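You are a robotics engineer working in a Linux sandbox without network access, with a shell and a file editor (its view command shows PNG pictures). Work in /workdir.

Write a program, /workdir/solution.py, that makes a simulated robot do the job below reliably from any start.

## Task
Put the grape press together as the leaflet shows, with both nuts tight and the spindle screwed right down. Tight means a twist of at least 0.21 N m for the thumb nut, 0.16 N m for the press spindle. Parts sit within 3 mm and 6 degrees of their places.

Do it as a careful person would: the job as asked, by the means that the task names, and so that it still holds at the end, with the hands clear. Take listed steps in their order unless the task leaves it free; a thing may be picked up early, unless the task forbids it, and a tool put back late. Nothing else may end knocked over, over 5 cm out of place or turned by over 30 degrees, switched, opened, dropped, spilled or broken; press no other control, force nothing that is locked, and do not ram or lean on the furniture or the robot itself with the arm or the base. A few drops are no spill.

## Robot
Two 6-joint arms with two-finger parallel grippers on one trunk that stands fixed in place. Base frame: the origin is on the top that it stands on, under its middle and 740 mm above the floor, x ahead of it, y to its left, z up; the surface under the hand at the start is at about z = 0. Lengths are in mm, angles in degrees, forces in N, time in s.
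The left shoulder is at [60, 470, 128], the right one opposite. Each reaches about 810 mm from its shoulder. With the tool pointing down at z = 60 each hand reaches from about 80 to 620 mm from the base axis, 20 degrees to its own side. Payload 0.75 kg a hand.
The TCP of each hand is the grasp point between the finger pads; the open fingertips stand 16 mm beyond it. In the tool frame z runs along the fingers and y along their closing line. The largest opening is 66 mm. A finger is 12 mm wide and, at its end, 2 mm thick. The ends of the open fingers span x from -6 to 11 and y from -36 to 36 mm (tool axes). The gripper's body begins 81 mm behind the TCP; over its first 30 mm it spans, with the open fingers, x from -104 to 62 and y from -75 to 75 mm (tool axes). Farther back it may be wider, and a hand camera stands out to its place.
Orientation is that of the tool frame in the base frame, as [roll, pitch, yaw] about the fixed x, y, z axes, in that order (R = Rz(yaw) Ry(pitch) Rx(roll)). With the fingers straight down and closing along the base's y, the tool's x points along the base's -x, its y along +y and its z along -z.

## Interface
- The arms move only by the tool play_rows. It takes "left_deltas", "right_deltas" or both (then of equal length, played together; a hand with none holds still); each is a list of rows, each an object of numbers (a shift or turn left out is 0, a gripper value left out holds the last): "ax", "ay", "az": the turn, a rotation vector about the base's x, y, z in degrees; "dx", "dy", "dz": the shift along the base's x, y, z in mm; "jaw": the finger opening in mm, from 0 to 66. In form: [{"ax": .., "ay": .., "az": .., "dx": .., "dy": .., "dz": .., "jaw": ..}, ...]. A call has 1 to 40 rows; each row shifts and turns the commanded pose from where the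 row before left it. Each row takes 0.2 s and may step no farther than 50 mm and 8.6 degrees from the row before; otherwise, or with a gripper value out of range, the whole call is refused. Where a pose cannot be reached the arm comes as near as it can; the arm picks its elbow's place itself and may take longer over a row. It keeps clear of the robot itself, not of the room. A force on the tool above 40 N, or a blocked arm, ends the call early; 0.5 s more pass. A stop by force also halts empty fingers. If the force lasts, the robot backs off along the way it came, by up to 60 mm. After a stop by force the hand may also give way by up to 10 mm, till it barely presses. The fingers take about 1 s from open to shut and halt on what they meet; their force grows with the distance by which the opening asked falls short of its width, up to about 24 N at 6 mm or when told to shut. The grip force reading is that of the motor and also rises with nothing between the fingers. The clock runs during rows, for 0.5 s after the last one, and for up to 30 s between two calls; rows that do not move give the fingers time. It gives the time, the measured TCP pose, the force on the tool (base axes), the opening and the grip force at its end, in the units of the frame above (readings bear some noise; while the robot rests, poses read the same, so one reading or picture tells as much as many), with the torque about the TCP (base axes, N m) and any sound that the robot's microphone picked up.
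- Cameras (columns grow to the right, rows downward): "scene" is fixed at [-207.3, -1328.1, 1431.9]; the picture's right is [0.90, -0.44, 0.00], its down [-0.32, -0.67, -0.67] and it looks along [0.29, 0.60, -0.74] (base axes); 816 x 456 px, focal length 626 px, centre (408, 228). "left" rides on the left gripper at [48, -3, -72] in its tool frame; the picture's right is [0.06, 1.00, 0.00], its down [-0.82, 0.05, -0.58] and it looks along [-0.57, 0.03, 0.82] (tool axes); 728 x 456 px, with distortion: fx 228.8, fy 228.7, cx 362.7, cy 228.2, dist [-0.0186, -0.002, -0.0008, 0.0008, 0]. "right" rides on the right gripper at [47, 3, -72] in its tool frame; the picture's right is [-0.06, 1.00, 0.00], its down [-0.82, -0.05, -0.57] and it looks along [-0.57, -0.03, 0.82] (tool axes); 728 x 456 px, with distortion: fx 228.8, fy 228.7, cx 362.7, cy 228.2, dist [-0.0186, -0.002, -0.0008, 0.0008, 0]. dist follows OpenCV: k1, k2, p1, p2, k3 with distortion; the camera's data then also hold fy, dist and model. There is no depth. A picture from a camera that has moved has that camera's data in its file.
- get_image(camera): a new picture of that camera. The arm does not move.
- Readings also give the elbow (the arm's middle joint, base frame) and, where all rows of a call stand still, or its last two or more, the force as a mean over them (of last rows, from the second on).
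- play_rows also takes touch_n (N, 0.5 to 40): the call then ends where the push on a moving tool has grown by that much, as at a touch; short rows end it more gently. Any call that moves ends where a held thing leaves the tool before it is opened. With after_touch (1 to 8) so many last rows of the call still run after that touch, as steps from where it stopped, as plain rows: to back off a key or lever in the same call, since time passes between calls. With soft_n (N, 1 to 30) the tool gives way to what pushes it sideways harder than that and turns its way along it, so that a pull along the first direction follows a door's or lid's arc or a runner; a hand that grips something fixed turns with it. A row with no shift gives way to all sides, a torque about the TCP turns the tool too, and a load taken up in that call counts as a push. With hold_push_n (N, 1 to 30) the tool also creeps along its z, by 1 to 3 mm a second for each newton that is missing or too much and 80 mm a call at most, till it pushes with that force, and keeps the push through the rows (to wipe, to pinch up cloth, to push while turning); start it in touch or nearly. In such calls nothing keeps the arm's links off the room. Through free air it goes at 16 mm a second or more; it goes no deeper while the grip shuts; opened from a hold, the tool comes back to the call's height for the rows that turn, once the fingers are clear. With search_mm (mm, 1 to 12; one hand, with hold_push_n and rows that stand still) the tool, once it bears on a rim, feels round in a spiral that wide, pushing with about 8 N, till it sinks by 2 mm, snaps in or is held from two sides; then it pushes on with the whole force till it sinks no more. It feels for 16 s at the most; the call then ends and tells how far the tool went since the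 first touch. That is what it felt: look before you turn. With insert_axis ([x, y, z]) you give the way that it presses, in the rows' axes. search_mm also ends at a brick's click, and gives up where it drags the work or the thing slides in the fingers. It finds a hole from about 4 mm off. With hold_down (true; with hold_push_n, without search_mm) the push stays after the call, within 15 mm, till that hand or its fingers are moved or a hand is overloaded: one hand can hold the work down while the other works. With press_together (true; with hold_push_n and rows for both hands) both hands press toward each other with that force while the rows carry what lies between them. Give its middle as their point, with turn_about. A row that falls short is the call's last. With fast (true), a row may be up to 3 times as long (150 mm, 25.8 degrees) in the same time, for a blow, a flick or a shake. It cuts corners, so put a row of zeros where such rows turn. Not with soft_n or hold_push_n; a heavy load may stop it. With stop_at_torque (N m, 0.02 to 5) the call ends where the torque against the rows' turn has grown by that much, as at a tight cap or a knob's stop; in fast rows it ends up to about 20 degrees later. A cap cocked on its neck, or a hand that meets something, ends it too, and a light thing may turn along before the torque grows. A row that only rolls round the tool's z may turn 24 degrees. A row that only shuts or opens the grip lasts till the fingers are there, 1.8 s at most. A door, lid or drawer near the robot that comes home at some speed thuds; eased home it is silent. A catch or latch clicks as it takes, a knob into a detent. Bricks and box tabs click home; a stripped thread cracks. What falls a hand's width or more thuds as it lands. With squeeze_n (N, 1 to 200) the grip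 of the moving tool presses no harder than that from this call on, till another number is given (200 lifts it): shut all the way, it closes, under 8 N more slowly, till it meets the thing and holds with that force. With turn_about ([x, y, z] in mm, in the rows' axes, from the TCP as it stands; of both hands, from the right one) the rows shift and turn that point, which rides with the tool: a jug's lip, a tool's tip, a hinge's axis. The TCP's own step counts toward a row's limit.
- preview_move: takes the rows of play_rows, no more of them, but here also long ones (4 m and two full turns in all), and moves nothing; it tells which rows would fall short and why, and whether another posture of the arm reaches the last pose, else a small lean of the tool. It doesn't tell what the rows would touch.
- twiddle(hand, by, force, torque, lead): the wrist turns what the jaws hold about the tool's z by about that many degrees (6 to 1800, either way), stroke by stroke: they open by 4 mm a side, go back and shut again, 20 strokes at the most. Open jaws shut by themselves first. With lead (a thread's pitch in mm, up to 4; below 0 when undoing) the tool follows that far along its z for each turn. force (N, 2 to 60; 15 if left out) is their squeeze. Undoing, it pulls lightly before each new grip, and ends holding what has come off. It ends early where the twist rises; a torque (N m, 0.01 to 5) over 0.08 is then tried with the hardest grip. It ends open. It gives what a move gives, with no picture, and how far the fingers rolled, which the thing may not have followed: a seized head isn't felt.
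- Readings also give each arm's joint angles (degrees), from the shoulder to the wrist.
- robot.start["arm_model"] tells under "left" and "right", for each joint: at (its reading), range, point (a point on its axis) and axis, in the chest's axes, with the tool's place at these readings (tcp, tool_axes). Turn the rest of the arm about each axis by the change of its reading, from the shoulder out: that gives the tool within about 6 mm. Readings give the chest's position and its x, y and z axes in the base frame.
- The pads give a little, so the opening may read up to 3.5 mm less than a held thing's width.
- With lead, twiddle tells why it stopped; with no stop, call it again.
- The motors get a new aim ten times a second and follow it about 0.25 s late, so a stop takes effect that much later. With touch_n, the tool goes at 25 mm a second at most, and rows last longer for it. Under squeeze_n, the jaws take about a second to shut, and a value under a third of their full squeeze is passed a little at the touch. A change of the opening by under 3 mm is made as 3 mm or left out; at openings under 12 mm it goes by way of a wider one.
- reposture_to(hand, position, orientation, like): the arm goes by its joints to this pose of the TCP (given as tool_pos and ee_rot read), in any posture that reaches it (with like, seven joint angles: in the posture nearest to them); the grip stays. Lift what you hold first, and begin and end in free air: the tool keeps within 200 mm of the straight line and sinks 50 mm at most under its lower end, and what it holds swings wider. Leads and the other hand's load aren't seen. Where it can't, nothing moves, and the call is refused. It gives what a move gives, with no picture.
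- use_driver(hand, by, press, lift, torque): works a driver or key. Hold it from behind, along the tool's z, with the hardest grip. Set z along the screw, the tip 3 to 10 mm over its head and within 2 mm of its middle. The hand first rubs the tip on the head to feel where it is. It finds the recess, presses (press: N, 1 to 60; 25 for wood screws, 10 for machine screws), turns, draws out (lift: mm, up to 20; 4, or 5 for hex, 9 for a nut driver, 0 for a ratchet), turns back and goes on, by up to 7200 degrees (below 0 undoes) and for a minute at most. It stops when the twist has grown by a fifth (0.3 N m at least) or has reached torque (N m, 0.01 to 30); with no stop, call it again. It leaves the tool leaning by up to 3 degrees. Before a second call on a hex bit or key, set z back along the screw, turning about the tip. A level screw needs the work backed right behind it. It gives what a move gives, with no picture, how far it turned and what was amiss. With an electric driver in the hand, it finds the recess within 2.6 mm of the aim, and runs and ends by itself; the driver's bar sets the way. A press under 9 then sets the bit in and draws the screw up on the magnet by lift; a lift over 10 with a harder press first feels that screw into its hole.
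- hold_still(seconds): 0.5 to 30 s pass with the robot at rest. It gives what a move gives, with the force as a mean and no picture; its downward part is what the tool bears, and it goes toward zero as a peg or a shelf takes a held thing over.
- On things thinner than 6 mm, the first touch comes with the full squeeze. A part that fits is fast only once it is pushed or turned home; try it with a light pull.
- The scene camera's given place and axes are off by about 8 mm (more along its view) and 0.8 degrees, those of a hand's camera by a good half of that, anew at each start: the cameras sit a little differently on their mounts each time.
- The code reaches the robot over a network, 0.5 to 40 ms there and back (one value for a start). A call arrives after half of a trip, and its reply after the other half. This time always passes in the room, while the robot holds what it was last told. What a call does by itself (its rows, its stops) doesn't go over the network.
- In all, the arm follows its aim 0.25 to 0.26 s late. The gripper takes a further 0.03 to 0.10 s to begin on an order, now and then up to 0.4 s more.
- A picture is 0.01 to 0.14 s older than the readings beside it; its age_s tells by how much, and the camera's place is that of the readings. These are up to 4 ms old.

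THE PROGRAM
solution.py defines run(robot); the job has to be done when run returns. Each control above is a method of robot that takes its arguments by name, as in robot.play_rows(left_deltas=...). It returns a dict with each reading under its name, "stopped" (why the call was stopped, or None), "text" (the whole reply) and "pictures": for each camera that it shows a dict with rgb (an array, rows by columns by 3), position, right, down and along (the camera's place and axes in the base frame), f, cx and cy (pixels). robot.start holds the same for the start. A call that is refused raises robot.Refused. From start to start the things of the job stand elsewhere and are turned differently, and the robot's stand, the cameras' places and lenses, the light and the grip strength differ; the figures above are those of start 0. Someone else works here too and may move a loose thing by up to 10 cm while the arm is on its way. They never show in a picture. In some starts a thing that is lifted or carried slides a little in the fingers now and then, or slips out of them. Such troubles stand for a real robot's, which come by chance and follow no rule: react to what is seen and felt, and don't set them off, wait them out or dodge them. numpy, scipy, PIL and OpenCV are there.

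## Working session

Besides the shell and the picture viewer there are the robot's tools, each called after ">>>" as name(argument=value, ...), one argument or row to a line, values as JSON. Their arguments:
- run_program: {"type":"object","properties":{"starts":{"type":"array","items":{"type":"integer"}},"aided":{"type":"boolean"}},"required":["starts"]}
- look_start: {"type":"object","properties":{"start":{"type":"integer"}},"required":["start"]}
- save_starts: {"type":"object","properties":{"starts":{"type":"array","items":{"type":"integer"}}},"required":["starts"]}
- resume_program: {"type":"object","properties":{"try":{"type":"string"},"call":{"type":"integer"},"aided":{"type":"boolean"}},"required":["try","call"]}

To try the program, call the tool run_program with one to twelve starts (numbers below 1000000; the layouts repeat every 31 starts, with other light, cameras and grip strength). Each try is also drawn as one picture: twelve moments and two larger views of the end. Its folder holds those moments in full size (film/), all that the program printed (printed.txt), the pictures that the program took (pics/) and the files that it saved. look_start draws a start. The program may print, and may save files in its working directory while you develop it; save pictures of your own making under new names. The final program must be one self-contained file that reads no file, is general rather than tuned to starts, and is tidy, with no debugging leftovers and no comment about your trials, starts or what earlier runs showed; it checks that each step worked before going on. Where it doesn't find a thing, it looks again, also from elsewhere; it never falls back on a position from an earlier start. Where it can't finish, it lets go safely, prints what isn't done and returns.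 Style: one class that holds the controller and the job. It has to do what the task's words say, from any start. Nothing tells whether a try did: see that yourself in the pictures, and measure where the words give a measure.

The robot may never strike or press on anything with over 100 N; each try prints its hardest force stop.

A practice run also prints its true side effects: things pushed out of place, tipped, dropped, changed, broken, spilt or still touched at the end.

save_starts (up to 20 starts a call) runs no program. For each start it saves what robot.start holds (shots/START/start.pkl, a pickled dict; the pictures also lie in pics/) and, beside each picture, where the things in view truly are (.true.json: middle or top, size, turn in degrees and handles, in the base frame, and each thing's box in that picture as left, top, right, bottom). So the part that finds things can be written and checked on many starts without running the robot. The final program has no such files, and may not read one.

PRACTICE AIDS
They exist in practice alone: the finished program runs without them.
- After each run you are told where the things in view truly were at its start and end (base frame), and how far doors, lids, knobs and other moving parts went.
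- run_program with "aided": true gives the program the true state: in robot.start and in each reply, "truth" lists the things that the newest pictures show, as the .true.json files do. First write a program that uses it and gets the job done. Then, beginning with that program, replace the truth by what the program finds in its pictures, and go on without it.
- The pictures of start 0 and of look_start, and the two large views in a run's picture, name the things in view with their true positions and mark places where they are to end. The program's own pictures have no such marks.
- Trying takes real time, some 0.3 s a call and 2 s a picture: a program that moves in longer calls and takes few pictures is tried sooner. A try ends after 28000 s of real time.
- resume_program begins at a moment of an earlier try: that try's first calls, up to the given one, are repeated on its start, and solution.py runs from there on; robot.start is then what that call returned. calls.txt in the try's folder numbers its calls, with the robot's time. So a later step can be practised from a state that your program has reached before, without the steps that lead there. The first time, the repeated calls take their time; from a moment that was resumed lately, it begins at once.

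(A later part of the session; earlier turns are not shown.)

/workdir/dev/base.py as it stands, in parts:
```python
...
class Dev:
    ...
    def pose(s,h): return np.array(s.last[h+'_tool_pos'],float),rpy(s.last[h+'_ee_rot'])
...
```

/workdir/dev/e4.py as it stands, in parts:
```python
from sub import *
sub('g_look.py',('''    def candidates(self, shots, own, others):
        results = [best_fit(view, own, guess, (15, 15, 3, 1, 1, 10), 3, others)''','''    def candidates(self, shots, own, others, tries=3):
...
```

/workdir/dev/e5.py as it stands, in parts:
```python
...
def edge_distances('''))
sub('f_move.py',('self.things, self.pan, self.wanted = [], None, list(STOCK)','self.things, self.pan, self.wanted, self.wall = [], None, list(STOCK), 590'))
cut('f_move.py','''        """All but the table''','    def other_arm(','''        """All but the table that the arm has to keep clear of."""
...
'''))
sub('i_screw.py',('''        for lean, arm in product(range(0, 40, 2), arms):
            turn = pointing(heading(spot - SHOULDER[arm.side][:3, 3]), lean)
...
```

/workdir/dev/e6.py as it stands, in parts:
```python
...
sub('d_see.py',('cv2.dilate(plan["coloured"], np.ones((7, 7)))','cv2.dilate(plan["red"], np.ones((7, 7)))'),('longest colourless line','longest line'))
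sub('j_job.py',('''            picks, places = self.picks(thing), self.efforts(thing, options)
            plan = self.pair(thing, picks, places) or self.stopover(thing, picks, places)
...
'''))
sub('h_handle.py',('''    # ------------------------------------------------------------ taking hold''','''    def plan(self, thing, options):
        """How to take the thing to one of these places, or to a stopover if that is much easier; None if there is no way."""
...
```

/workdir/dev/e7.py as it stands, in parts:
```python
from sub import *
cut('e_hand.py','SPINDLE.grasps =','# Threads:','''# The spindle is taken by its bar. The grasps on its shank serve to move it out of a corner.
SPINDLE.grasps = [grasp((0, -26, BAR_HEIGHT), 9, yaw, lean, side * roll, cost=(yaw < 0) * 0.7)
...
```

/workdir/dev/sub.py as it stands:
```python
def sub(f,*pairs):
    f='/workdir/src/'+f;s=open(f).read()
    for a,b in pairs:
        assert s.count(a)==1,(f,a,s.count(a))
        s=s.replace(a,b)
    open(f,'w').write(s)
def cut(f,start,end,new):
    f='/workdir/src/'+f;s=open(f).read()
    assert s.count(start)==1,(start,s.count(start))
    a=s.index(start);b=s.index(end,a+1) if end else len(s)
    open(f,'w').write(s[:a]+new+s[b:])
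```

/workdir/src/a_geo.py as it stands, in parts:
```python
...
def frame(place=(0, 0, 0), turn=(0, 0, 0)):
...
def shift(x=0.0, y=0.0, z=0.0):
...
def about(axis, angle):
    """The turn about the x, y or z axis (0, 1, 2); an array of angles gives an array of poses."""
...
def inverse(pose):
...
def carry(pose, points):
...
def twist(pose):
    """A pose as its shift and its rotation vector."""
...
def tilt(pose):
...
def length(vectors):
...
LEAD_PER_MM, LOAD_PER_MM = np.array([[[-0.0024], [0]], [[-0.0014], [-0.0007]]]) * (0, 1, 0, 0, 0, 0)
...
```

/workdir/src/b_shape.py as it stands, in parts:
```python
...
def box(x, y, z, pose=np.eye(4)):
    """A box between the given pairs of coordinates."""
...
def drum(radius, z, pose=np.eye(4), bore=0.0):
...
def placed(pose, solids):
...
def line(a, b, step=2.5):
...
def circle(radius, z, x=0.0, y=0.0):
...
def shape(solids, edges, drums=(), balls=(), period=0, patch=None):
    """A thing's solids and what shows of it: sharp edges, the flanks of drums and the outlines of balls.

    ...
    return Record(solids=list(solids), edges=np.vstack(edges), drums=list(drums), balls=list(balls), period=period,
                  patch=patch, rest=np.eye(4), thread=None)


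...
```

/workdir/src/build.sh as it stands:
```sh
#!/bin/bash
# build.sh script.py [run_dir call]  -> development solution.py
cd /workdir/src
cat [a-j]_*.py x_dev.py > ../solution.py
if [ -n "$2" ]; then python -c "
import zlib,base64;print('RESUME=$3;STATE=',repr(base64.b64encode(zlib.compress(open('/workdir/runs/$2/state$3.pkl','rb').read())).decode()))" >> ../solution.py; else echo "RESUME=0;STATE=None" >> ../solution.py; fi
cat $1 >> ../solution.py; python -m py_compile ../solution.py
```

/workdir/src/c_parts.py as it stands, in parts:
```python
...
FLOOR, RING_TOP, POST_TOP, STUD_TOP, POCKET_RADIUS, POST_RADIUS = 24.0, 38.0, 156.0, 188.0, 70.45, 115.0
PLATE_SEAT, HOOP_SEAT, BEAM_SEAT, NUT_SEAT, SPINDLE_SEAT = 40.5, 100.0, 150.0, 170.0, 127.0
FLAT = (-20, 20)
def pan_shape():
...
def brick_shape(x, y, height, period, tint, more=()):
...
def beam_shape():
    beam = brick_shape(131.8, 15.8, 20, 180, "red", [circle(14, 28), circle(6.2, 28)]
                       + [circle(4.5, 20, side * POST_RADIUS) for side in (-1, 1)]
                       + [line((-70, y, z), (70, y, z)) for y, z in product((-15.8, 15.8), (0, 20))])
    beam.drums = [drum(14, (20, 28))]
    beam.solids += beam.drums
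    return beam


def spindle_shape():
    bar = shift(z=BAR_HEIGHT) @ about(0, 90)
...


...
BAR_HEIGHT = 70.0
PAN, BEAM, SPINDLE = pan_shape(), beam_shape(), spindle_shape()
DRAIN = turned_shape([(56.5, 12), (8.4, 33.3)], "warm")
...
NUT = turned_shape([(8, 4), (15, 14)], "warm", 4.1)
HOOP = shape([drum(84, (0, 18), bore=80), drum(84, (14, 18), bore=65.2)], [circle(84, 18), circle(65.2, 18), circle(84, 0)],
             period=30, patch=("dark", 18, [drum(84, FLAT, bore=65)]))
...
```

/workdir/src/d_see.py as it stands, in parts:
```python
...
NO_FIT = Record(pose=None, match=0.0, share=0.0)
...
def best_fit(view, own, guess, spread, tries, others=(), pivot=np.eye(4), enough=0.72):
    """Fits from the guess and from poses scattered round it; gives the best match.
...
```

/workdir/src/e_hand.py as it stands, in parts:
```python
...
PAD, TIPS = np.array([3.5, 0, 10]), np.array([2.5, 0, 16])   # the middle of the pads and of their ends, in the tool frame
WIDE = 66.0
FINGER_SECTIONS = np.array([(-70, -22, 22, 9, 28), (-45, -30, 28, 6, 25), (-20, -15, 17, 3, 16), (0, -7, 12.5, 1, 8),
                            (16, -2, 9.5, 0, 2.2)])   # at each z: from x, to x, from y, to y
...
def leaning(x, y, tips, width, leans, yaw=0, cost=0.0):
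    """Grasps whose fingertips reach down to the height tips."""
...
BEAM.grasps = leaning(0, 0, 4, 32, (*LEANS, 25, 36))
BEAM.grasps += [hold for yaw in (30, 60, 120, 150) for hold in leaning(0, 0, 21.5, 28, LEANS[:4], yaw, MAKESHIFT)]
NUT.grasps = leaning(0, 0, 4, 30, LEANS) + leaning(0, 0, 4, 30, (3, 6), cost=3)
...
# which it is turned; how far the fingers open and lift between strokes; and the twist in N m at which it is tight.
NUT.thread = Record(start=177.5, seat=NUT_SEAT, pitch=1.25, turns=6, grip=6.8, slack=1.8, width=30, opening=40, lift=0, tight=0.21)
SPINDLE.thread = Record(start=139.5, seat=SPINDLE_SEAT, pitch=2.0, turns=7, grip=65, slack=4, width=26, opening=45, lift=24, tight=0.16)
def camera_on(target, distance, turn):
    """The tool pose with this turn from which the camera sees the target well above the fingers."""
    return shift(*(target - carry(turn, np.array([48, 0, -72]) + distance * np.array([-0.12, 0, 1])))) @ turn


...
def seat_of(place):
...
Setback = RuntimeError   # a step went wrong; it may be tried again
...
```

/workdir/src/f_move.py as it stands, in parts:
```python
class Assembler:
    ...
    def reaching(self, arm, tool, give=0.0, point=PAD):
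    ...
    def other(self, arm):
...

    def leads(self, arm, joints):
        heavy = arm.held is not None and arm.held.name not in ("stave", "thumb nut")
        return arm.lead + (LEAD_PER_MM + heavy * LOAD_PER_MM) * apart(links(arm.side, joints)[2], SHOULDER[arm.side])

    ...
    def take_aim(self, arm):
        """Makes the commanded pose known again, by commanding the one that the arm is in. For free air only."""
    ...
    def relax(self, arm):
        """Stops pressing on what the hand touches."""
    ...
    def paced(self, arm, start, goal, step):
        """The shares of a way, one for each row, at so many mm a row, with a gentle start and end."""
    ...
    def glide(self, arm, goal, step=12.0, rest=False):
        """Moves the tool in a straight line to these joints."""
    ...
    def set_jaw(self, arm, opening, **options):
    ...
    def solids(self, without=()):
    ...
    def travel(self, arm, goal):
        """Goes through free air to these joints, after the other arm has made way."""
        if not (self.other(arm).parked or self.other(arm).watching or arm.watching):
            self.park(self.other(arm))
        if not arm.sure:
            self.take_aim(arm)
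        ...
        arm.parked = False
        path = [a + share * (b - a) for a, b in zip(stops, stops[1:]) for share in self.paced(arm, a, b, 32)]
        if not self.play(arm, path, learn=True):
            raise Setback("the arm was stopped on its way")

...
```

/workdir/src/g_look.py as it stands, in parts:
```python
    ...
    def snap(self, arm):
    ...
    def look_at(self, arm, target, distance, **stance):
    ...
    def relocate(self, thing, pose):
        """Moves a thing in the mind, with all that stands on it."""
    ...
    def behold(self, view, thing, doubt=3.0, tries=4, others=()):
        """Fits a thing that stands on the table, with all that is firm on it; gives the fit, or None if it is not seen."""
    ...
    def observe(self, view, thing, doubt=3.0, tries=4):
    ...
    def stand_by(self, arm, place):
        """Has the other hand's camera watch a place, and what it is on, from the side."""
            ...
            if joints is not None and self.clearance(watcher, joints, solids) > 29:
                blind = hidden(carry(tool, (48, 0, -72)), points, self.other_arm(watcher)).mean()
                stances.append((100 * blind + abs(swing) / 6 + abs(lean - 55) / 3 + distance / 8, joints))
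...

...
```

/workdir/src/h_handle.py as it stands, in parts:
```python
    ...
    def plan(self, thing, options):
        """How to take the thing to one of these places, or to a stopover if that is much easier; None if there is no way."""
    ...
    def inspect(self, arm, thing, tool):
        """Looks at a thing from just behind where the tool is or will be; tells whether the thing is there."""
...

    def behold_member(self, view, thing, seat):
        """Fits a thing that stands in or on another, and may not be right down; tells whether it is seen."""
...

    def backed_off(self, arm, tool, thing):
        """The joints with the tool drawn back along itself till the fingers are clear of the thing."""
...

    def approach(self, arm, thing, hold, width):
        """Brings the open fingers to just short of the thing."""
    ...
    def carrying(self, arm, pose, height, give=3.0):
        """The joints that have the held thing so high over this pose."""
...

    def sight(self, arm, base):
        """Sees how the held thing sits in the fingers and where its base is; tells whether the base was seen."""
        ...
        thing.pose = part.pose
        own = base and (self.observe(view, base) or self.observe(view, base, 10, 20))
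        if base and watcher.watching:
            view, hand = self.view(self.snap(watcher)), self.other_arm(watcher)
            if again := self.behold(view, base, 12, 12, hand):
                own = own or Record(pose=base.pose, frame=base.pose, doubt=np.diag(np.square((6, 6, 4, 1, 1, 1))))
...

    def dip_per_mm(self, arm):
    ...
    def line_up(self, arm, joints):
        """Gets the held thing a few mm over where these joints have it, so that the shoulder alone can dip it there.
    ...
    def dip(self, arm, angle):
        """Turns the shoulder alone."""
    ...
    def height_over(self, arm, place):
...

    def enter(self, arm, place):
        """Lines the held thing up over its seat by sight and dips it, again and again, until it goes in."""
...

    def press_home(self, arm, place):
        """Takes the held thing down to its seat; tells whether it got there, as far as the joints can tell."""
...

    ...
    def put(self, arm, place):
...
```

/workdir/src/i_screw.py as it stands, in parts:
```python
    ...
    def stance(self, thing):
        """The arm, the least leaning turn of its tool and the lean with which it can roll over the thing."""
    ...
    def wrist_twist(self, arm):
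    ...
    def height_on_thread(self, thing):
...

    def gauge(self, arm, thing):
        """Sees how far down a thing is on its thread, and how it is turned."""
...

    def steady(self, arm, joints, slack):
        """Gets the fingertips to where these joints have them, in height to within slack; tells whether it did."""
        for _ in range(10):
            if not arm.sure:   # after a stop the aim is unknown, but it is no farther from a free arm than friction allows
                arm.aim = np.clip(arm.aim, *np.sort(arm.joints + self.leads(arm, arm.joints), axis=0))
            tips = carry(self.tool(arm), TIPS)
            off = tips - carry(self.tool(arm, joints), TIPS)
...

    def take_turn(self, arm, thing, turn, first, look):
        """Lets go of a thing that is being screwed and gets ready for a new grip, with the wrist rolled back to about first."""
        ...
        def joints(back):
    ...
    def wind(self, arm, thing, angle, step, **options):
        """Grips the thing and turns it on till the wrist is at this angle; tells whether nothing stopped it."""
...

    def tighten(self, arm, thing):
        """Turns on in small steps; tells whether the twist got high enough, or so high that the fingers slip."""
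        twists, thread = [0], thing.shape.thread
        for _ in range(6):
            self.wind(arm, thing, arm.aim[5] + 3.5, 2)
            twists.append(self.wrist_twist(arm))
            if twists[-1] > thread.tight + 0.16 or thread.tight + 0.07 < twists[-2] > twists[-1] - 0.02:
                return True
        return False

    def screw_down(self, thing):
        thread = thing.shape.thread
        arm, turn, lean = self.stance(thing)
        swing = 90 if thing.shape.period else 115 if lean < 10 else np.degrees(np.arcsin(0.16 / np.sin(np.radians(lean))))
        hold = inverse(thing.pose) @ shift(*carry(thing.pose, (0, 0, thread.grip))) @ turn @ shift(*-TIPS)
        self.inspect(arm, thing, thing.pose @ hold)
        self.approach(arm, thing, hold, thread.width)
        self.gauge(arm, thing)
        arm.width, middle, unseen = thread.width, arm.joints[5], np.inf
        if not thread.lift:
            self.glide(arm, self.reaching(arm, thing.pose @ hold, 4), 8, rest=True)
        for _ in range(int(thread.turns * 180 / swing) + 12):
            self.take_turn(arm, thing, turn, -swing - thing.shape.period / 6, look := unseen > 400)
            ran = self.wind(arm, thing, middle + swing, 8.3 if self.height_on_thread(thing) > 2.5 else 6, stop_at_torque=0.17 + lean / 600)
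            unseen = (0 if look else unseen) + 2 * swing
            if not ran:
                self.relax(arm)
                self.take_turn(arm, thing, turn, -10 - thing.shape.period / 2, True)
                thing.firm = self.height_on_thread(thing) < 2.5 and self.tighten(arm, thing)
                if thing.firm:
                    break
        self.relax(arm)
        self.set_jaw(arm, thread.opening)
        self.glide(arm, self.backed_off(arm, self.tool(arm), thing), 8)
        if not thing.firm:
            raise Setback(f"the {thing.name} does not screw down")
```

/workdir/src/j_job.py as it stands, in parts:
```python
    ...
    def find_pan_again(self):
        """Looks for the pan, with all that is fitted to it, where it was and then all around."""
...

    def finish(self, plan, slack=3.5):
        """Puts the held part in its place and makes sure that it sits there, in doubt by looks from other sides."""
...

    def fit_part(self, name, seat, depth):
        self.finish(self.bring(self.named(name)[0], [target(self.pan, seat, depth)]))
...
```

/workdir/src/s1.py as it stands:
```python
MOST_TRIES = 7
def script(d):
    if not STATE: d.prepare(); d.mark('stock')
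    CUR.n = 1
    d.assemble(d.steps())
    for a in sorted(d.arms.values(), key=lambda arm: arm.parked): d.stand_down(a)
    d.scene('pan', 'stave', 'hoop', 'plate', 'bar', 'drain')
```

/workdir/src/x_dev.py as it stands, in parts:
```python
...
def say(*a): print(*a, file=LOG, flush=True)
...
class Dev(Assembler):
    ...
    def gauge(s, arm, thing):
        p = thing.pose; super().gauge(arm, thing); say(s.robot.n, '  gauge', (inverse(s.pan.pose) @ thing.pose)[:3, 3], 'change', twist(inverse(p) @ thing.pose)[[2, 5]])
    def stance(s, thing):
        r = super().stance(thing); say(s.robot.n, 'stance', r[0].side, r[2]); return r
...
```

```bash
cd /workdir; cp -r src tmp/src_before9; cd dev; cat > /tmp/p1.py <<'EOF'
from sub import *
sub('b_shape.py',
 ("patch=patch, rest=np.eye(4), thread=None)", "patch=patch, rest=np.eye(4), holes=None, thread=None)"))
sub('c_parts.py',
 ("40.5, 100.0, 150.0, 170.0, 127.0", "40.5, 100.0, 150.0, 168.0, 127.0"),
 ("brick_shape(131.8, 15.8, 20, 180,", "brick_shape(131.8, 15.8, 18, 180,"),
 ("[circle(4.5, 20, side * POST_RADIUS)", "[circle(4.5, 18, side * POST_RADIUS)"),
 ("product((-15.8, 15.8), (0, 20))", "product((-15.8, 15.8), (0, 18))"),
 ("[drum(14, (20, 28))]", "[drum(14, (18, 28))]"),
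 ('''def spindle_shape():''', '''def stud_shape():
    """A stud with the beam's end round it, in the pan's frame."""
    stud, faces = drum(4, (NUT_SEAT, STUD_TOP - 1), shift(POST_RADIUS)), (BEAM_SEAT, NUT_SEAT)
    edges = [line((85, y, z), (131.3, y, z), 2) for y, z in product((-15.3, 15.3), faces)]
    edges += [line((131.3, -15.3, z), (131.3, 15.3, z), 2) for z in faces] + 2 * [circle(3, STUD_TOP, POST_RADIUS)]
    return shape([box((0, 131.3), (-15.3, 15.3), faces), stud], edges, 2 * [stud])


def spindle_shape():'''),
 ("PAN, BEAM, SPINDLE = pan_shape(), beam_shape(), spindle_shape()", "PAN, BEAM, STUD, SPINDLE = pan_shape(), beam_shape(), stud_shape(), spindle_shape()"),
 ('''HOOP = shape([drum(84''', '''BEAM.holes, NUT.holes = np.array([(-POST_RADIUS, 0, 0), (POST_RADIUS, 0, 0)]), np.zeros((1, 3))
HOOP = shape([drum(84'''))
sub('e_hand.py',
 ("leaning(0, 0, 21.5, 28,", "leaning(0, 0, 20, 28,"),
 ("Record(start=177.5,", "Record(start=176,"),
 ('''WIDE = 66.0
''', '''CAMERA, WIDE = np.array([48, 0, -72]), 66.0
'''),
 ("carry(turn, np.array([48, 0, -72]) + distance", "carry(turn, CAMERA + distance"))
sub('f_move.py',
 ('''    def leads(self, arm, joints):
        heavy = arm.held is not None and arm.held.name not in ("stave", "thumb nut")
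        return arm.lead + (LEAD_PER_MM + heavy * LOAD_PER_MM) * apart''', '''    def laden(self, arm):
        return arm.held is not None and arm.held.name not in ("stave", "thumb nut")

    def leads(self, arm, joints):
        return arm.lead + (LEAD_PER_MM + self.laden(arm) * LOAD_PER_MM) * apart'''),
 ('''        """Goes through free air to these joints, after the other arm has made way."""
''', '''        """Goes through free air to these joints, after the other arm has made way.

        A stretched arm that starts fast reads a force that stops it, so it goes slowly with a load and after a stop."""
'''),
 ('''        if not arm.sure:
            self.take_aim(arm)
        stops''', '''        slowest = 0.25 if self.laden(arm) or not arm.sure else 1
        if not arm.sure:
            self.take_aim(arm)
        stops'''),
 ('''        path = [a + share * (b - a) for a, b in zip(stops, stops[1:]) for share in self.paced(arm, a, b, 32)]
''', '''        path = [a + share * (b - a) for a, b in zip(stops, stops[1:])
                for share in self.paced(arm, a, b, 32 * np.clip((a[2] - 15) / 50, slowest, 1))]
'''))
sub('g_look.py', ("carry(tool, (48, 0, -72))", "carry(tool, CAMERA)"))

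cut('h_handle.py', '    def behold_member(', '    def backed_off(', '''    def fit_member(self, view, thing, guess, spread, tries):
        """Fits a thing that stands in or on another. The spindle may have turned any way."""
        best = NO_FIT
        for turn in (0, -15, 15, -35, 35, -60, 60, 90) if thing.shape is SPINDLE else (0,):
            result = best_fit(view, thing.shape, guess @ about(2, turn), spread, tries, self.solids([thing]))
            if (best := max(best, result, key=lambda result: result.match)).match > 0.55:
                break
        return best

    def behold_member(self, view, thing, seat):
        """Tells whether a thing is seen at its seat, or a little above it, and betters its pose."""
        play, turn, tries = (2, 10, 6) if thing.shape.thread else (1, 2, 4)
        results = [(self.fit_member(view, thing, shift(z=rise) @ seat, (play, play, play + rise / 7, 2, 2, turn), tries), rise)
                   for rise in ((0,) if thing.firm else (0, 6, 13))]
        result, _ = max(results, key=lambda item: item[0].match - 0.06 * (item[1] > 0))
        if result.match > 0.42:
            thing.pose = result.pose
        return result.match > 0.42

''')
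sub('h_handle.py',
 ('''    def sight(self, arm, base):''', '''    def behold_base(self, view, base, thing, doubt, tries, others=()):
        """Fits the base that a held thing is over. For a nut the stud is fitted too, as the whole press places it too roughly."""
        result = self.behold(view, base, doubt, tries, others)
        if thing.shape is NUT:
            end = about(2, 180 * (carry(inverse(base.pose), thing.pose[:3, 3])[0] < 0))
            stud = best_fit(view, STUD, (result or base).pose @ end, (2.5, 2.5, 1, 0.3, 0.3, 0.7), 12,
                            [*placed(thing.pose, NUT.solids), *others], shift(POST_RADIUS, 0, STUD_TOP), 0.8)
            if stud.match > 0.55 and stud.share > 0.4:
                result, stud.pose = stud, stud.pose @ end
        return result

    def sight(self, arm, base):'''),
 ('''        own = base and (self.observe(view, base) or self.observe(view, base, 10, 20))
''', '''        own = base and (self.behold_base(view, base, thing, 3, 4) or self.behold_base(view, base, thing, 10, 20))
        if own:
            self.relocate(base, own.pose)
'''),
 ("if again := self.behold(view, base, 12, 12, hand):", "if again := self.behold_base(view, base, thing, 12, 12, hand):"))
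cut('h_handle.py', '    def enter(', '    def press_home(', '''    def peek(self, arm, place):
        """Holds a nut out of the way, so that the camera sees the stud that it would hide."""
        tool = self.tool(arm)
        ray = carry(tool, PAD) - carry(tool, CAMERA)
        aside = np.clip(30 + 30 * length(ray[:2]) / ray[2], 0, 30) * -tool[:2, 0] / length(tool[:2, 0])
        self.glide(arm, self.carrying(arm, shift(*aside) @ seat_of(place), place.depth + 20, 7), 9, rest=True)
        self.sight(arm, place.base)
        self.glide(arm, self.carrying(arm, seat_of(place), place.depth + 9, 5), 9)

    def sight_in(self, arm, place, stray):
        """Lines the held thing up by sight, this far beside its seat; gives the joints that have it at the brink."""
        for _ in range(3):
            before, hides = self.tool(arm), arm.held.shape is NUT
            if hides:
                self.peek(arm, place)
            else:
                self.sight(arm, place.base)
            goal = self.line_up(arm, self.carrying(arm, shift(*stray) @ seat_of(place), place.depth))
            change = twist(inverse(before @ arm.grip) @ self.tool(arm) @ arm.grip)
            if (hides or length(change[:2]) < 4) and length(change[3:]) < 2 + 2 * hides:
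                break
        return goal

    def threaded(self, arm, place):
        """Sees whether each hole of the held thing has come down with the hand, and round its stud."""
        if (holes := arm.held.shape.holes) is None:
            return True
        height, expected = self.height_over(arm, place), carry(self.tool(arm) @ arm.grip, holes)
        self.sight(arm, None)
        seen = carry(arm.held.pose, holes)
        return (height + (seen - expected)[:, 2].max() < place.depth - 2.5
                and all(length((seen - carry(seat_of(place), holes))[:, :2]) < 5 + length(holes) / 30))

    def enter(self, arm, place):
        """Lines the held thing up over its seat and dips it, again and again, until it goes in."""
        for attempt in range(14):
            if attempt == 2 and not self.other(arm).watching:
                self.stand_by(arm, place)
            goal = self.sight_in(arm, place, self.random.normal(size=2) * np.clip(0.3 * (attempt - 1), 0, 1.5))
            for push in (7, 12):
                self.dip(arm, goal[1] + push * self.dip_per_mm(arm))
                if self.height_over(arm, place) < place.depth - 4.5:
                    if self.threaded(arm, place) and self.press_home(arm, place):
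                        return
                    self.glide(arm, self.carrying(arm, seat_of(place), place.depth + 10, 5), 9)
                    break
            else:
                self.dip(arm, goal[1] - 7 * self.dip_per_mm(arm))
        raise Setback(f"the {arm.held.name} does not go in")

''')

cut('i_screw.py', '    def gauge(', '    def steady(', '''    def is_down(self, thing):
        """Whether a thing is as far down on its thread as the camera can tell."""
        return self.height_on_thread(thing) < 3.5

    def gauge(self, arm, thing):
        """Sees how far down a thing is on its thread, how it is turned and just where that thread is."""
        view = self.view(self.snap(arm))
        self.observe(view, self.pan, 2)
        result = self.fit_member(view, thing, thing.pose, (2, 2, 3, 0.7, 0.7, 10), 9)
        if result.match < 0.42:
            raise Setback(f"the {thing.name} is not seen on its thread")
        self.relocate(self.pan, shift(*(result.pose - thing.pose)[:2, 3]) @ self.pan.pose)
        change = twist(inverse(thing.pose) @ result.pose)
        thing.pose = thing.pose @ frame((0, 0, change[2]), (0, 0, change[5]))

''')
cut('i_screw.py', '    def tighten(', None, '''    def tighten(self, arm, thing):
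        """Turns on in small steps; tells whether the twist got high enough, or so high that the fingers slip, and gives its peak."""
        twists, tight = [0], thing.shape.thread.tight
        for _ in range(10):
            self.wind(arm, thing, arm.aim[5] + 3.5, 2)
            twists.append(self.wrist_twist(arm))
            if done := twists[-1] > tight + 0.16 or tight + 0.07 < twists[-2] > twists[-1] - 0.02:
                break
        return done, max(twists)

    def screw_down(self, thing):
        """Spins a thing down in wide strokes, and tightens it in short ones once it gets stiff."""
        thread, period = thing.shape.thread, thing.shape.period
        arm, turn, lean = self.stance(thing)
        swing = 90 if period else 115 if lean < 10 else np.degrees(np.arcsin(0.16 / np.sin(np.radians(lean))))
        hold = inverse(thing.pose) @ shift(*carry(thing.pose, (0, 0, thread.grip))) @ turn @ shift(*-TIPS)
        self.make_sure(arm, thing, thing.pose @ hold, 8)
        self.approach(arm, thing, hold, thread.width)
        self.gauge(arm, thing)
        arm.width, middle, unseen, stiff, proofs = thread.width, arm.joints[5], 0, self.is_down(thing), 0
        if not thread.lift:
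            self.glide(arm, self.reaching(arm, thing.pose @ hold, 4), 8, rest=True)
        for _ in range(int(thread.turns * 180 / swing) + 16):
            look = stiff or unseen > 400
            self.take_turn(arm, thing, turn, -10 - period / 2 if stiff else -swing - period / 6, look)
            unseen = (0 if look else unseen) + 2 * swing
            if stiff:
                done, peak = self.tighten(arm, thing) if self.is_down(thing) else (False, 0)
                stiff, proofs = peak >= thread.tight, (proofs + 1) * done
            else:
                stiff = not self.wind(arm, thing, middle + swing, 6 if self.is_down(thing) else 8.3, stop_at_torque=0.17 + lean / 600)
            if proofs > (lean >= 10):   # leaning fingers rub, which may pass for a twist once
                thing.firm = True
                break
            if stiff:
                self.relax(arm)
        self.relax(arm)
        self.set_jaw(arm, thread.opening)
        self.glide(arm, self.backed_off(arm, self.tool(arm), thing), 8)
        if not thing.firm:
            raise Setback(f"the {thing.name} does not screw down")
''')
cut('j_job.py', '    def finish(', '    def fit_part(', '''    def make_sure(self, arm, thing, tool, slack):
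        """Makes sure that a part is on the pan where it is thought to be: from behind the tool, in doubt from other sides."""
        seat = inverse(self.pan.pose) @ thing.pose

        def sits():
            off = inverse(self.pan.pose @ seat) @ thing.pose
            return seen and length(off[:3, 3]) < slack and tilt(off) < slack + 1

        seen = self.inspect(arm, thing, tool)
        for looker, swing in ((arm, 50), (self.other(arm), 0), (arm, -50)):
            if sits():
                break
            with suppress(Setback):
                if looker is not arm:
                    self.find_pan_again()
                view = self.view(self.look_at(looker, carry(self.pan.pose @ seat, (0, 0, 50)), 230, swing=swing, lean=25))
                seen |= bool(self.observe(view, self.pan, 8, 10)) and self.behold_member(view, thing, self.pan.pose @ seat)
        if not sits():
            thing.base, thing.lost = None, True
            raise Setback(f"the {thing.name} does not sit in its place")
        thing.pose = self.pan.pose @ seat

    def finish(self, plan, slack=3.5):
        """Puts the held part in its place on the pan."""
        self.put(plan.arm, plan.place)
        self.make_sure(plan.arm, plan.thing, self.tool(plan.arm), slack)
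        plan.thing.firm = plan.thing.shape.thread is None

''')
EOF
python /tmp/p1.py && cd ../src && ./build.sh s1.py && echo ok; cd ../dev; ./lg 042_start4 "^== beam" 200 | grep -v "truth" | awk 'NR<=120' | cut -c1-170
```

```text
== beam call 728 t=1142 cpu=309
728 pick thumb nut left at [268.3 404.1  -0.9] w 30 tilt 1 cost 0.6 to [278.2  23.4 176.6]
738   gap 28.4
740   sight True grip change [ 0.   0.4  0.3 -0.  -0.8  0. ] on base [-118.    -5.8  207.3   -0.4   -0.3    1.1] tilt 0.2
742   sight True grip change [-0.   0.3  0.5 -0.  -0.2  0. ] on base [-113.6   -1.3  192.3    0.6    1.1   -0.1] tilt 1.3
744   line_up 2 calls; miss [ 0.3 -0.   0.3] ang [-0.7  0.3 -0.3] 
745   height 8.8 of 10.5 off [-0.1 -0.4] F [-5, 11.8, 3.4] gap 27.1
746   height 8.7 of 10.5 off [-0.  -0.5] F [0.1, 1.6, 15] gap 27.1
748   sight True grip change [ 0.7  0.4 -0.5 -0.4 -0.2  0. ] on base [-116.7    0.5  194.8   -0.8   -0.4   -0.4] tilt 1.0
750   line_up 2 calls; miss [-0.1  0.2 -0.4] ang [-1.  -0.2 -0.3] 
751   height 2.4 of 10.5 off [ 1.5 -0.3] F [-7.5, 13.7, -6.1] gap 27.1
752   height -2.2 of 10.5 off [1.6 0. ] F [7.8, -14.3, 6.3] gap 27.1
== thumb nut call 757 t=1178 cpu=315
== on thumb nut call 757 t=1178 cpu=315
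757 stance left 0
762   gauge [-113.8    0.9  175.8] change [-0.6 -2.6]
765   gauge [-113.9    1.   177. ] change [-0.6  2.7]
767   wind -121>108 True twist -0.00 tips [-114.1    0.9  181.9] F [3.6, -8.5, 4.6] T [0.03, 0.13, -0.01] g 27.1
769   wind -120>108 True twist 0.08 tips [-115.3    1.2  180.7] F [0.2, -2.6, 2.2] T [-0.15, 0.04, 0.09] g 27.1
771   gauge [-113.8    0.9  175.7] change [0.1 0.3]
772   wind -120>108 True twist 0.07 tips [-114.5    0.7  181.4] F [-1.7, 1.8, -0.4] T [-0.07, 0.06, 0.07] g 27.1
774   wind -120>108 True twist 0.04 tips [-114.1    0.8  181.1] F [-2.2, 0.7, -0.4] T [-0.24, 0.02, 0.06] g 27.1
776   gauge [-113.8    0.9  174.2] change [ 0.4 -0.3]
777   wind -120>108 True twist 0.02 tips [-114.     0.6  181.2] F [-0.9, -1.8, -0.8] T [-0.16, 0.06, 0.03] g 27.1
779   wind -120>108 True twist -0.00 tips [-114.1    0.7  180.5] F [-6.6, 9.3, -5.7] T [-0.33, -0.01, 0.02] g 27.1
781   gauge [-113.8    0.9  172.2] change [-0.3 -0.3]
783   wind -120>108 True twist 0.06 tips [-118.     2.6  176.6] F [-2.9, 2.3, 1.6] T [-0.29, -0.08, 0.08] g 27.1
785   wind -120>109 True twist 0.03 tips [-115.     3.2  175.7] F [1.2, -4, -0.8] T [0.28, 0, 0.01] g 27.1
787   gauge [-113.8    0.8  171.1] change [ 0.1 -0.9]
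788   wind -120>108 True twist 0.03 tips [-112.9    1.1  176.4] F [0.8, -2.9, 0.2] T [0.29, 0.09, 0.01] g 27.1
790 play_rows stopped in row 28 (left hand): the torque grew by the amount asked; the commanded pose is  | stopped in row 28 (left hand): the torque grew by the amount as
790   wind -120>34 False twist -0.19 tips [-113.3    1.6  176.5] F [3, -3.7, 3.4] T [0.22, 0.11, -0.21] g 27.1
793   gauge [-113.8    0.7  167.2] change [-0.7 -0.4]
796   wind -17>-15 True twist 0.10 tips [-114.8    0.   174.1] F [-0.1, -2.4, 0.6] T [-0.17, 0.08, 0.11] g 27.1
797   wind -15>-12 True twist 0.24 tips [-114.9    0.   174.2] F [-0.3, -1.7, 0] T [-0.2, 0.08, 0.25] g 27.1
798   wind -12>-8 True twist 0.31 tips [-115.1    0.1  174.3] F [1.5, -5.2, 0] T [-0.04, 0.12, 0.31] g 27.1
799   wind -8>-5 True twist 0.39 tips [-115.2    0.1  174.3] F [0.7, -3.4, -0.2] T [-0.2, 0.04, 0.4] g 27.1
== thumb nut call 802 t=1345 cpu=323
803 pick thumb nut left at [227.6 230.6  -0.5] w 30 tilt 43 cost 6.0 to [504.6 -15.4 177.7]
804 reposture_to  | 
813   gap 28.7
815   sight False grip change [ 0.8  0.3 -1.   0.1  0.3 -0.1] on base [113.3   1.2 204.6   0.4   0.9  -0. ] tilt 1.1
818   sight True grip change [ 0.7  0.3 -0.8  0.2  0.3 -0.2] on base [114.8  -0.2 199.9   0.3   1.4  -0. ] tilt 1.2
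821   sight True grip change [ 0.7  0.3 -0.9  0.3  0.2 -0.2] on base [115.8   4.4 198.2   0.1   0.   -0. ] tilt 0.5
822   line_up 1 calls; miss [-0.4 -0.1 -0.6] ang [-0.3 -0.3 -0.1] 
824   sight True grip change [ 0.9  0.3 -1.1  0.3  0.2 -0.3] on base [112.6  -0.9 195.7  -0.1  -0.3  -0.2] tilt 0.3
825   line_up 1 calls; miss [ 0.2 -0.3  1. ] ang [-0.5 -0.7 -0.1] 
826   height 9.6 of 10.5 off [ 2.  -2.4] F [-9.6, 10, -1.4] gap 27.4
827   height 9.5 of 10.5 off [ 3.1 -3.1] F [-11.8, 11.7, 0.3] gap 27.1
830   sight True grip change [ 0.1  0.2 -1.1  0.2  4.5 -0.2] on base [117.2  -0.5 198.2   1.5   2.8  -0.2] tilt 3.5
831   line_up 1 calls; miss [ 0.1  0.3 -0.5] ang [-0.1  0.1  0.2] 
833   sight True grip change [ 0.3  0.2 -1.4  0.4  4.5 -0.4] on base [115.5  -0.6 190.3   0.1  -0.1   0.5] tilt 0.4
835   line_up 2 calls; miss [-0.   0.2 -0.4] ang [ 0.  -0.5  0.2] 
836   height -0.1 of 10.5 off [1.  0.9] F [-5.2, 6.7, 1.5] gap 27.1
837   height -0.1 of 10.5 off [1.1 0.7] F [9.2, -11, 2.7] gap 27.1
== thumb nut call 844 t=1430 cpu=359
== on thumb nut call 844 t=1430 cpu=359
844 stance right 28
852   gauge [116.    0.8 177.4] change [0.1 4.4]
855   gauge [116.    0.8 177.3] change [-0.  0.]
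858   wind -17>21 True twist 0.16 tips [116.3   3.2 179.8] F [10.9, 10.5, 8.3] T [-0.48, 0, 0.04] g 27.7
863   wind -17>21 True twist 0.19 tips [115.9   2.2 180.4] F [-7.2, -5.1, -0.2] T [-0.3, -0.18, 0.04] g 27.7
865   wind -17>21 True twist 0.20 tips [116.7   2.8 182.2] F [-2.8, -2.2, 0.1] T [-0.13, -0.36, 0.04] g 27.7
867   wind -17>21 True twist 0.14 tips [116.9   2.8 182.5] F [3.6, 4.9, 2.8] T [-0.29, -0.13, 0.01] g 27.7
869   wind -17>21 True twist 0.22 tips [117.    2.8 183.4] F [4, 3.7, 1.5] T [-0.4, -0.07, 0.08] g 27.7
871   wind -17>21 True twist 0.14 tips [116.9   2.7 183.9] F [4, 3.2, 1.6] T [-0.31, 0, 0.05] g 27.7
873   wind -17>21 True twist 0.17 tips [117.2   2.8 184.8] F [-3.5, -3.2, 0] T [-0.13, -0.21, 0.06] g 27.7
875   wind -17>21 True twist 0.19 tips [116.5   2.1 184.2] F [-1.6, -2.7, -0.4] T [-0.31, -0.16, 0.05] g 27.7
877   wind -17>21 True twist 0.19 tips [116.3   2.3 182.9] F [-6.4, -5.3, 0.4] T [-0.15, -0.33, 0.04] g 27.7
879   wind -17>21 True twist 0.20 tips [116.8   2.2 184.8] F [0.6, 1.6, 1.9] T [-0.35, -0.12, 0.06] g 27.7
881   wind -17>22 True twist 0.14 tips [116.9   2.6 184. ] F [-4.8, -5.8, -0.1] T [-0.03, -0.31, 0.03] g 27.7
883   gauge [116.    0.8 175.8] change [-0.1 -2. ]
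885   wind -17>22 True twist 0.13 tips [115.4   1.7 181.3] F [8.5, 7.7, 10.1] T [-0.46, 0.1, 0.03] g 27.7
887   wind -17>21 True twist 0.18 tips [116.1   2.1 182.3] F [4.6, 4.8, 4.1] T [-0.51, 0.04, 0.05] g 27.7
889   wind -17>21 True twist 0.20 tips [116.2   2.  182.6] F [4.4, 4.8, 1.4] T [-0.46, -0.02, 0.06] g 27.7
891   wind -17>21 True twist 0.20 tips [116.3   2.  182.7] F [-6, -7.1, -1] T [-0.06, -0.39, 0.05] g 27.7
893   wind -17>21 True twist 0.20 tips [115.8   1.7 184. ] F [1.5, 2, 2.1] T [-0.47, -0.1, 0.03] g 27.7
895   wind -17>21 True twist 0.17 tips [116.4   2.4 183.6] F [-4.9, -4.4, -0.3] T [-0.04, -0.3, 0.06] g 27.7
898   wind -17>21 True twist 0.22 tips [115.6   1.6 180.7] F [-7.5, -7.1, -0.3] T [-0.16, -0.34, 0.06] g 27.7
900   wind -17>21 True twist 0.17 tips [115.8   1.5 183.3] F [7.3, 7.5, 10.7] T [-0.54, 0.06, 0.03] g 27.7
903   wind -17>21 True twist 0.21 tips [115.    1.2 180.5] F [-4.7, -4.8, -0.5] T [-0.09, -0.32, 0.09] g 27.7
905   wind -17>21 True twist 0.20 tips [115.1   1.1 181.5] F [3.7, 2.7, 0.9] T [-0.28, -0.05, 0.11] g 27.7
907   wind -17>21 True twist 0.19 tips [115.2   1.2 180.8] F [-2.4, -2.1, 0.1] T [-0.2, -0.22, 0.06] g 27.7
909   gauge [116.    0.8 174. ] change [-0.4  0. ]
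910   wind -17>21 True twist 0.17 tips [114.6   0.3 182.3] F [6.1, 5.4, 6.1] T [-0.49, 0.05, 0.04] g 27.7
912   wind -17>21 True twist 0.15 tips [115.7   1.2 182.5] F [-5.5, -6.1, -0.6] T [-0.12, -0.37, -0.01] g 27.7
916   wind -17>21 True twist 0.14 tips [116.2   2.2 179.4] F [-5, -4.7, -0.1] T [-0.17, -0.14, 0.05] g 27.7
918   wind -17>21 True twist 0.19 tips [116.4   2.5 179.2] F [4.6, 3.6, 1.9] T [-0.38, -0.08, 0.05] g 27.7
920   wind -17>21 True twist 0.15 tips [116.6   2.6 180.1] F [1.2, -0.9, -0.2] T [-0.29, -0.15, 0.01] g 27.7
922   wind -17>21 True twist 0.19 tips [117.1   2.7 179.3] F [3.7, 3.5, 0.8] T [-0.37, -0.05, 0.06] g 27.7
924   wind -17>22 True twist 0.13 tips [116.4   2.4 179.8] F [3.4, 4, 2.4] T [-0.41, 0.11, 0.05] g 27.7
926   wind -17>21 True twist 0.18 tips [116.7   2.4 179.8] F [6.9, 6.5, 6] T [-0.38, -0.01, 0.06] g 27.7
928   wind -17>21 True twist 0.22 tips [116.2   2.4 180.2] F [-10.4, -10.7, -3.4] T [-0.03, -0.42, 0.07] g 27.7
930   wind -17>21 True twist 0.19 tips [116.9   2.8 180.6] F [5.6, 6.5, 4.4] T [-0.39, -0.04, 0.06] g 27.7
932   wind -17>21 True twist 0.20 tips [116.5   2.3 180.5] F [8.7, 8.6, 6.3] T [-0.47, 0.06, 0.08] g 27.7
934   gauge [116.    0.7 172.4] change [-0.1  0.7]
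935   wind -17>21 True twist 0.20 tips [116.7   2.3 180.1] F [-7.3, -6.8, 0.1] T [-0.11, -0.34, 0.06] g 27.7
937   wind -17>21 True twist 0.17 tips [116.8   2.5 180.9] F [2.2, 2.7, 1.3] T [-0.28, -0.08, 0.06] g 27.7
940   wind -17>21 True twist 0.17 tips [116.1   1.6 178.4] F [9.1, 8.3, 5] T [-0.49, 0, 0.02] g 27.7
942   wind -17>22 True twist 0.21 tips [116.    2.  178.3] F [3.1, 4.9, 0.8] T [-0.32, -0.18, 0.05] g 27.7
944   wind -17>21 True twist 0.24 tips [115.8   1.6 178.8] F [7.3, 8.5, 4.5] T [-0.5, -0.01, 0.09] g 27.7
946   wind -17>22 True twist 0.16 tips [115.4   1.3 179.5] F [-6.1, -7.5, 0.5] T [-0.04, -0.24, 0.07] g 27.7
948   wind -17>21 True twist 0.20 tips [115.9   1.7 179. ] F [-7.4, -5.8, -1.2] T [-0.1, -0.38, 0.04] g 27.7
950   wind -17>21 True twist 0.19 tips [116.    1.6 179.9] F [8.4, 8.2, 5.1] T [-0.48, 0, 0.04] g 27.7
952   wind -17>21 True twist 0.18 tips [116.1   1.6 181.8] F [-7.6, -7.1, 1.4] T [-0.15, -0.36, 0.01] g 27.4
954   wind -17>21 True twist 0.19 tips [116.    1.3 181.4] F [2.3, 1.4, 2.8] T [-0.47, -0.03, 0.04] g 27.4
957   wind -17>21 True twist 0.19 tips [115.1   0.9 178.2] F [4.7, 4.8, 2.8] T [-0.49, 0.08, 0.07] g 27.7
959   gauge [116.    0.7 170.8] change [-0.1  0.1]
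960   wind -17>21 True twist 0.18 tips [114.8   0.5 178.8] F [-6.1, -5.8, 0.3] T [-0.11, -0.37, 0.02] g 27.7
962   wind -17>22 True twist 0.14 tips [114.9   0.8 179.2] F [-11.5, -10.4, -6] T [0.04, -0.28, 0.07] g 27.7
964   wind -17>21 True twist 0.21 tips [115.4   1.2 179.4] F [-5.8, -4.9, 0.6] T [-0.12, -0.43, 0.03] g 27.7
967   wind -17>21 True twist 0.21 tips [116.4   2.2 179.1] F [-1.7, -2.4, -0.2] T [-0.38, -0.17, 0.03] g 27.7
969 play_rows stopped in row 8 (right hand): the torque grew by the amount asked; the commanded pose is  | stopped in row 8 (right hand): the torque grew by the amount as
969   wind -17>17 False twist 0.04 tips [116.1   1.4 178.3] F [-3.6, -3.9, -0.4] T [0.02, -0.11, 0.01] g 27.7
972   gauge [116.    0.7 170.1] change [-0.1 -0. ]
978   wind -8>-4 True twist -0.11 tips [115.   -0.4 177.3] F [-12.8, -9.8, -7.5] T [0.24, -0.09, -0.08] g 28.1
979   wind -4>-1 True twist 0.00 tips [114.4  -0.6 177.4] F [-14.1, -12.5, -8.6] T [0.07, -0.19, -0.05] g 27.7
980   wind -1>2 True twist 0.05 tips [114.1  -0.7 177.5] F [-4.8, -4.1, -1.2] T [0.04, -0.05, 0.05] g 27.4
981   wind 2>5 True twist 0.13 tips [114.2  -0.5 177.8] F [-6.1, -5.6, -0.9] T [-0.04, -0.18, 0.06] g 27.1
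982   wind 5>9 True twist 0.15 tips [114.2  -0.1 177.9] F [-11.2, -8.6, -5] T [0.1, -0.26, 0.1] g 27.1Traceback (most recent call last):
  File "/tmp/p1.py", line 1, in <module>
    from sub import *
ModuleNotFoundError: No module named 'sub'
```

```bash
cd /workdir/dev; PYTHONPATH=. python /tmp/p1.py && python - <<'EOF'
from sub import *
sub('i_screw.py',
 ("def tighten(self, arm, thing):", "def tighten(self, arm, thing, angle):"),
 ("        for _ in range(10):\n            self.wind(", "        for _ in range(int(angle / 3.5)):\n            self.wind("),
 ("self.tighten(arm, thing) if", "self.tighten(arm, thing, min(swing + 10, 35)) if"))
sub('x_dev.py',
 ("    def stance(s, thing):", """    def threaded(s, arm, p):
        r = super().threaded(arm, p)
        if arm.held.shape.holes is not None: say(s.robot.n, '  threaded', r, carry(inverse(seat_of(p)) @ arm.held.pose, arm.held.shape.holes).ravel())
        return r
    def stance(s, thing):"""),
 ("p = thing.pose; super().gauge(arm, thing); say(s.robot.n, '  gauge', (inverse(s.pan.pose) @ thing.pose)[:3, 3], 'change', twist(inverse(p) @ thing.pose)[[2, 5]])",
  "p = thing.pose; super().gauge(arm, thing); say(s.robot.n, '  gauge', (inverse(s.pan.pose) @ thing.pose)[:3, 3], 'change', twist(inverse(p) @ thing.pose)[[0, 1, 2, 5]])"))
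EOF
cd ../src; ./build.sh s1.py && echo ok; python -m pyflakes ../solution.py 2>/dev/null | head; sed -n '/def screw_down/,$p' i_screw.py; cat ../dev/mock.py | head -60
```

```text
ok
    def screw_down(self, thing):
        """Spins a thing down in wide strokes, and tightens it in short ones once it gets stiff."""
        thread, period = thing.shape.thread, thing.shape.period
        arm, turn, lean = self.stance(thing)
        swing = 90 if period else 115 if lean < 10 else np.degrees(np.arcsin(0.16 / np.sin(np.radians(lean))))
        hold = inverse(thing.pose) @ shift(*carry(thing.pose, (0, 0, thread.grip))) @ turn @ shift(*-TIPS)
        self.make_sure(arm, thing, thing.pose @ hold, 8)
        self.approach(arm, thing, hold, thread.width)
        self.gauge(arm, thing)
        arm.width, middle, unseen, stiff, proofs = thread.width, arm.joints[5], 0, self.is_down(thing), 0
        if not thread.lift:
            self.glide(arm, self.reaching(arm, thing.pose @ hold, 4), 8, rest=True)
        for _ in range(int(thread.turns * 180 / swing) + 16):
            look = stiff or unseen > 400
            self.take_turn(arm, thing, turn, -10 - period / 2 if stiff else -swing - period / 6, look)
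            unseen = (0 if look else unseen) + 2 * swing
            if stiff:
                done, peak = self.tighten(arm, thing, min(swing + 10, 35)) if self.is_down(thing) else (False, 0)
                stiff, proofs = peak >= thread.tight, (proofs + 1) * done
            else:
                stiff = not self.wind(arm, thing, middle + swing, 6 if self.is_down(thing) else 8.3, stop_at_torque=0.17 + lean / 600)
            if proofs > (lean >= 10):   # leaning fingers rub, which may pass for a twist once
                thing.firm = True
                break
            if stiff:
                self.relax(arm)
        self.relax(arm)
        self.set_jaw(arm, thread.opening)
        self.glide(arm, self.backed_off(arm, self.tool(arm), thing), 8)
        if not thing.firm:
            raise Setback(f"the {thing.name} does not screw down")
"""kinematic mock: mock.py layout... (planning only)"""
from t3 import *
import traceback
np.set_printoptions(precision=0,suppress=True,linewidth=200)
class Rob:
    class Refused(Exception): pass
class Mock(Assembler):
    def take_aim(s,arm): arm.sure=True; arm.aim=arm.joints.copy()
    def send(s,arm,aims,jaw=None,**o):
        if jaw is not None: s.set_jaw(arm,jaw)
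        if len(aims): arm.joints=np.array(aims[-1]); arm.aim=arm.joints.copy()
        return True
    def play(s,arm,path,learn=False,rest=False,**o):
        if min(joint_room(arm.side,np.array(path)))<-3 and joint_room(arm.side,arm.joints)>-1: s.note(f'<limit {min(joint_room(arm.side,np.array(path))):.0f}>')
        return s.send(arm,path,**o)
    def note(s,t): s.log.append(t)
    def relax(s,arm): pass
    def set_jaw(s,arm,o,**k): arm.gap=o if o else arm.width-1
    def snap(s,arm): return None
    def view(s,shot): return None
    def observe(s,*a,**k): return True
    def behold_member(s,*a): return True
    def last_look(s,*a): return True
    def gauge(s,*a): pass
    def tighten(s,*a): return True
    def search(s,thing): s.note('<search>'); thing.lost=False
    def sight(s,arm,base): arm.held.pose=s.tool(arm)@arm.grip; return True
    def wind(s,arm,thing,*a,**k):
        super().wind(arm,thing,*a,**k); return s.height_on_thread(thing)>0
    def pick(s,p):
        s.note(f'{p.thing.name[:3]}.{p.arm.side[0]}{p.width}/{180-tilt(p.thing.pose@p.turn@p.hold):.0f}:{p.cost:.0f}'+('' if p.place.base is s.pan else '>')); super().pick(p)
    def stance(s,t):
        r=super().stance(t); s.note(f'S{r[0].side[0]}{r[2]}'); return r
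    def recover(s): s.note('!!'); super().recover()
def layout(k):
    run={0:'030_start0',1:'023_start1',2:'039_start2',3:'039_start3'}.get(k,f'040_start{k}')
    if k==0: run='022_start0'
    D=glob.glob(f'/workdir/runs/{run}')[0]; st=sorted(int(f.split('state')[1][:-4]) for f in glob.glob(D+'/state*.pkl'))[0]
    d=load(run,st); d.__class__=Mock; d.robot=Rob(); d.log=[]; d.wanted=[]
    def put(name,own,pose):
        d.things[:]=[t for t in d.things if t.name!=name]; t=d.add(name,own,pose@looks_of(own)[0].rest); t.rest=looks_of(own)[0].rest
    if k==4: put('spindle',SPINDLE,shift(110,-305)@about(2,-164)); put('drain board',DRAIN,shift(549,-232))
    if k==12: put('spindle',SPINDLE,shift(272,-559)@about(2,-109))
    if k==11: put('leaflet',LEAFLET,shift(606,112))
    d.unknown=[]; d.wall=max(590,d.pan.pose[1,3]+675)
    return d
def play(d,steps=None):
    t=time.time()
    try: d.assemble(steps or d.steps()); [d.park(a) for a in d.arms.values()]; r='OK'
    except Exception as e: r='FAILED '+repr(e)+(traceback.format_exc() if not isinstance(e,Setback) else '')
    return f'{r} {time.time()-t:.0f}s '+' '.join(d.log)
import full; full.MOST_TRIES=4
if __name__=='__main__':
    for k in map(int,sys.argv[1:]): print(k,play(layout(k)),flush=True)
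```

```bash
cd /workdir/dev; cat t3.py | head -30; sed -i 's/def tighten(s,\*a): return True/def tighten(s,*a): return True,0.4/' mock.py; ls ../runs/042_start4/state*; (OMP_NUM_THREADS=1 timeout 300 python mock.py 4 > /tmp/m4.txt 2>&1 &) ; OMP_NUM_THREADS=1 timeout 300 python mock.py 3; sleep 5; cat /tmp/m4.txt
```

```text
from full import *
def load(run,n):
    d=state(run,n)
    for a in d.arms.values(): vars(a).setdefault('watching',False)
    for t in d.things: vars(t).setdefault('lost',False); vars(t).setdefault('tried',[])
    return d
if __name__=='__main__':
    d=load('030_start0',658)
    print([(t.name,t.firm,t.base is d.pan) for t in d.things if t.name!='stave'])
    sp = d.named('spindle')[0]; sp.pose = sp.pose @ shift(z=2); sp.rest = SPINDLE_REST
    t=time.time()
    pk=d.picks(sp); place=target(d.pan, shift(z=139.5), 38.5); pl=d.places(sp,place)
    p=d.pair(sp,pk,pl,place) or d.stopover(sp,pk,pl,place); print(p and (p.arm.side,p.cost,seat_of(p.place)[:3,3]), time.time()-t)
    d=load('023_start0',82) if os.path.exists('/workdir/runs/023_start0/state82.pkl') else load('022_start0',82)
    t=time.time();p=d.next_stave();print(p.arm.side,p.cost,p.key,time.time()-t)
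../runs/042_start4/state1002.pkl
../runs/042_start4/state1005.pkl
../runs/042_start4/state1009.pkl
../runs/042_start4/state1012.pkl
../runs/042_start4/state1016.pkl
../runs/042_start4/state1019.pkl
../runs/042_start4/state1023.pkl
../runs/042_start4/state1026.pkl
../runs/042_start4/state1031.pkl
../runs/042_start4/state109.pkl
../runs/042_start4/state165.pkl
../runs/042_start4/state191.pkl
../runs/042_start4/state222.pkl
../runs/042_start4/state248.pkl
../runs/042_start4/state305.pkl
../runs/042_start4/state336.pkl
../runs/042_start4/state369.pkl
../runs/042_start4/state417.pkl
../runs/042_start4/state441.pkl
../runs/042_start4/state469.pkl
../runs/042_start4/state499.pkl
../runs/042_start4/state553.pkl
../runs/042_start4/state602.pkl
../runs/042_start4/state634.pkl
../runs/042_start4/state728.pkl
../runs/042_start4/state757.pkl
../runs/042_start4/state802.pkl
../runs/042_start4/state81.pkl
../runs/042_start4/state844.pkl
../runs/042_start4/state985.pkl
../runs/042_start4/state988.pkl
../runs/042_start4/state994.pkl
../runs/042_start4/state997.pkl
3 OK 46s dra.r17/12:2 sta.l28/10:3 sta.l28/10:4 sta.l12/20:2 sta.r12/10:2 sta.r12/20:1 sta.r12/0:2 sta.r12/10:1 sta.r12/0:1 sta.l12/10:2 sta.l12/10:1 sta.l12/0:1 sta.l12/0:1 hoo.l19/1:2 pre.r34/20:2 bea.l32/1:0 thu.l30/10:1 Sl10 thu.l30/23:5 Sl0 spi.r11.5/47:16> spi.r9/0:2 Sl0
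4 OK 46s dra.r17/10:1 sta.r12/36:5 sta.l28/10:4 sta.l12/20:2 sta.l12/10:1 sta.l12/10:2 sta.r12/10:1 sta.r12/10:1 sta.r12/10:1 sta.r12/0:1 sta.r12/0:1 sta.l12/0:1 sta.l12/0:1 hoo.l19/1:3 pre.r34/20:1 bea.l32/20:2 thu.l30/1:0 Sl0 thu.l30/42:6 Sr30 spi.r9/25:9> spi.r9/24:4 Sl18
```

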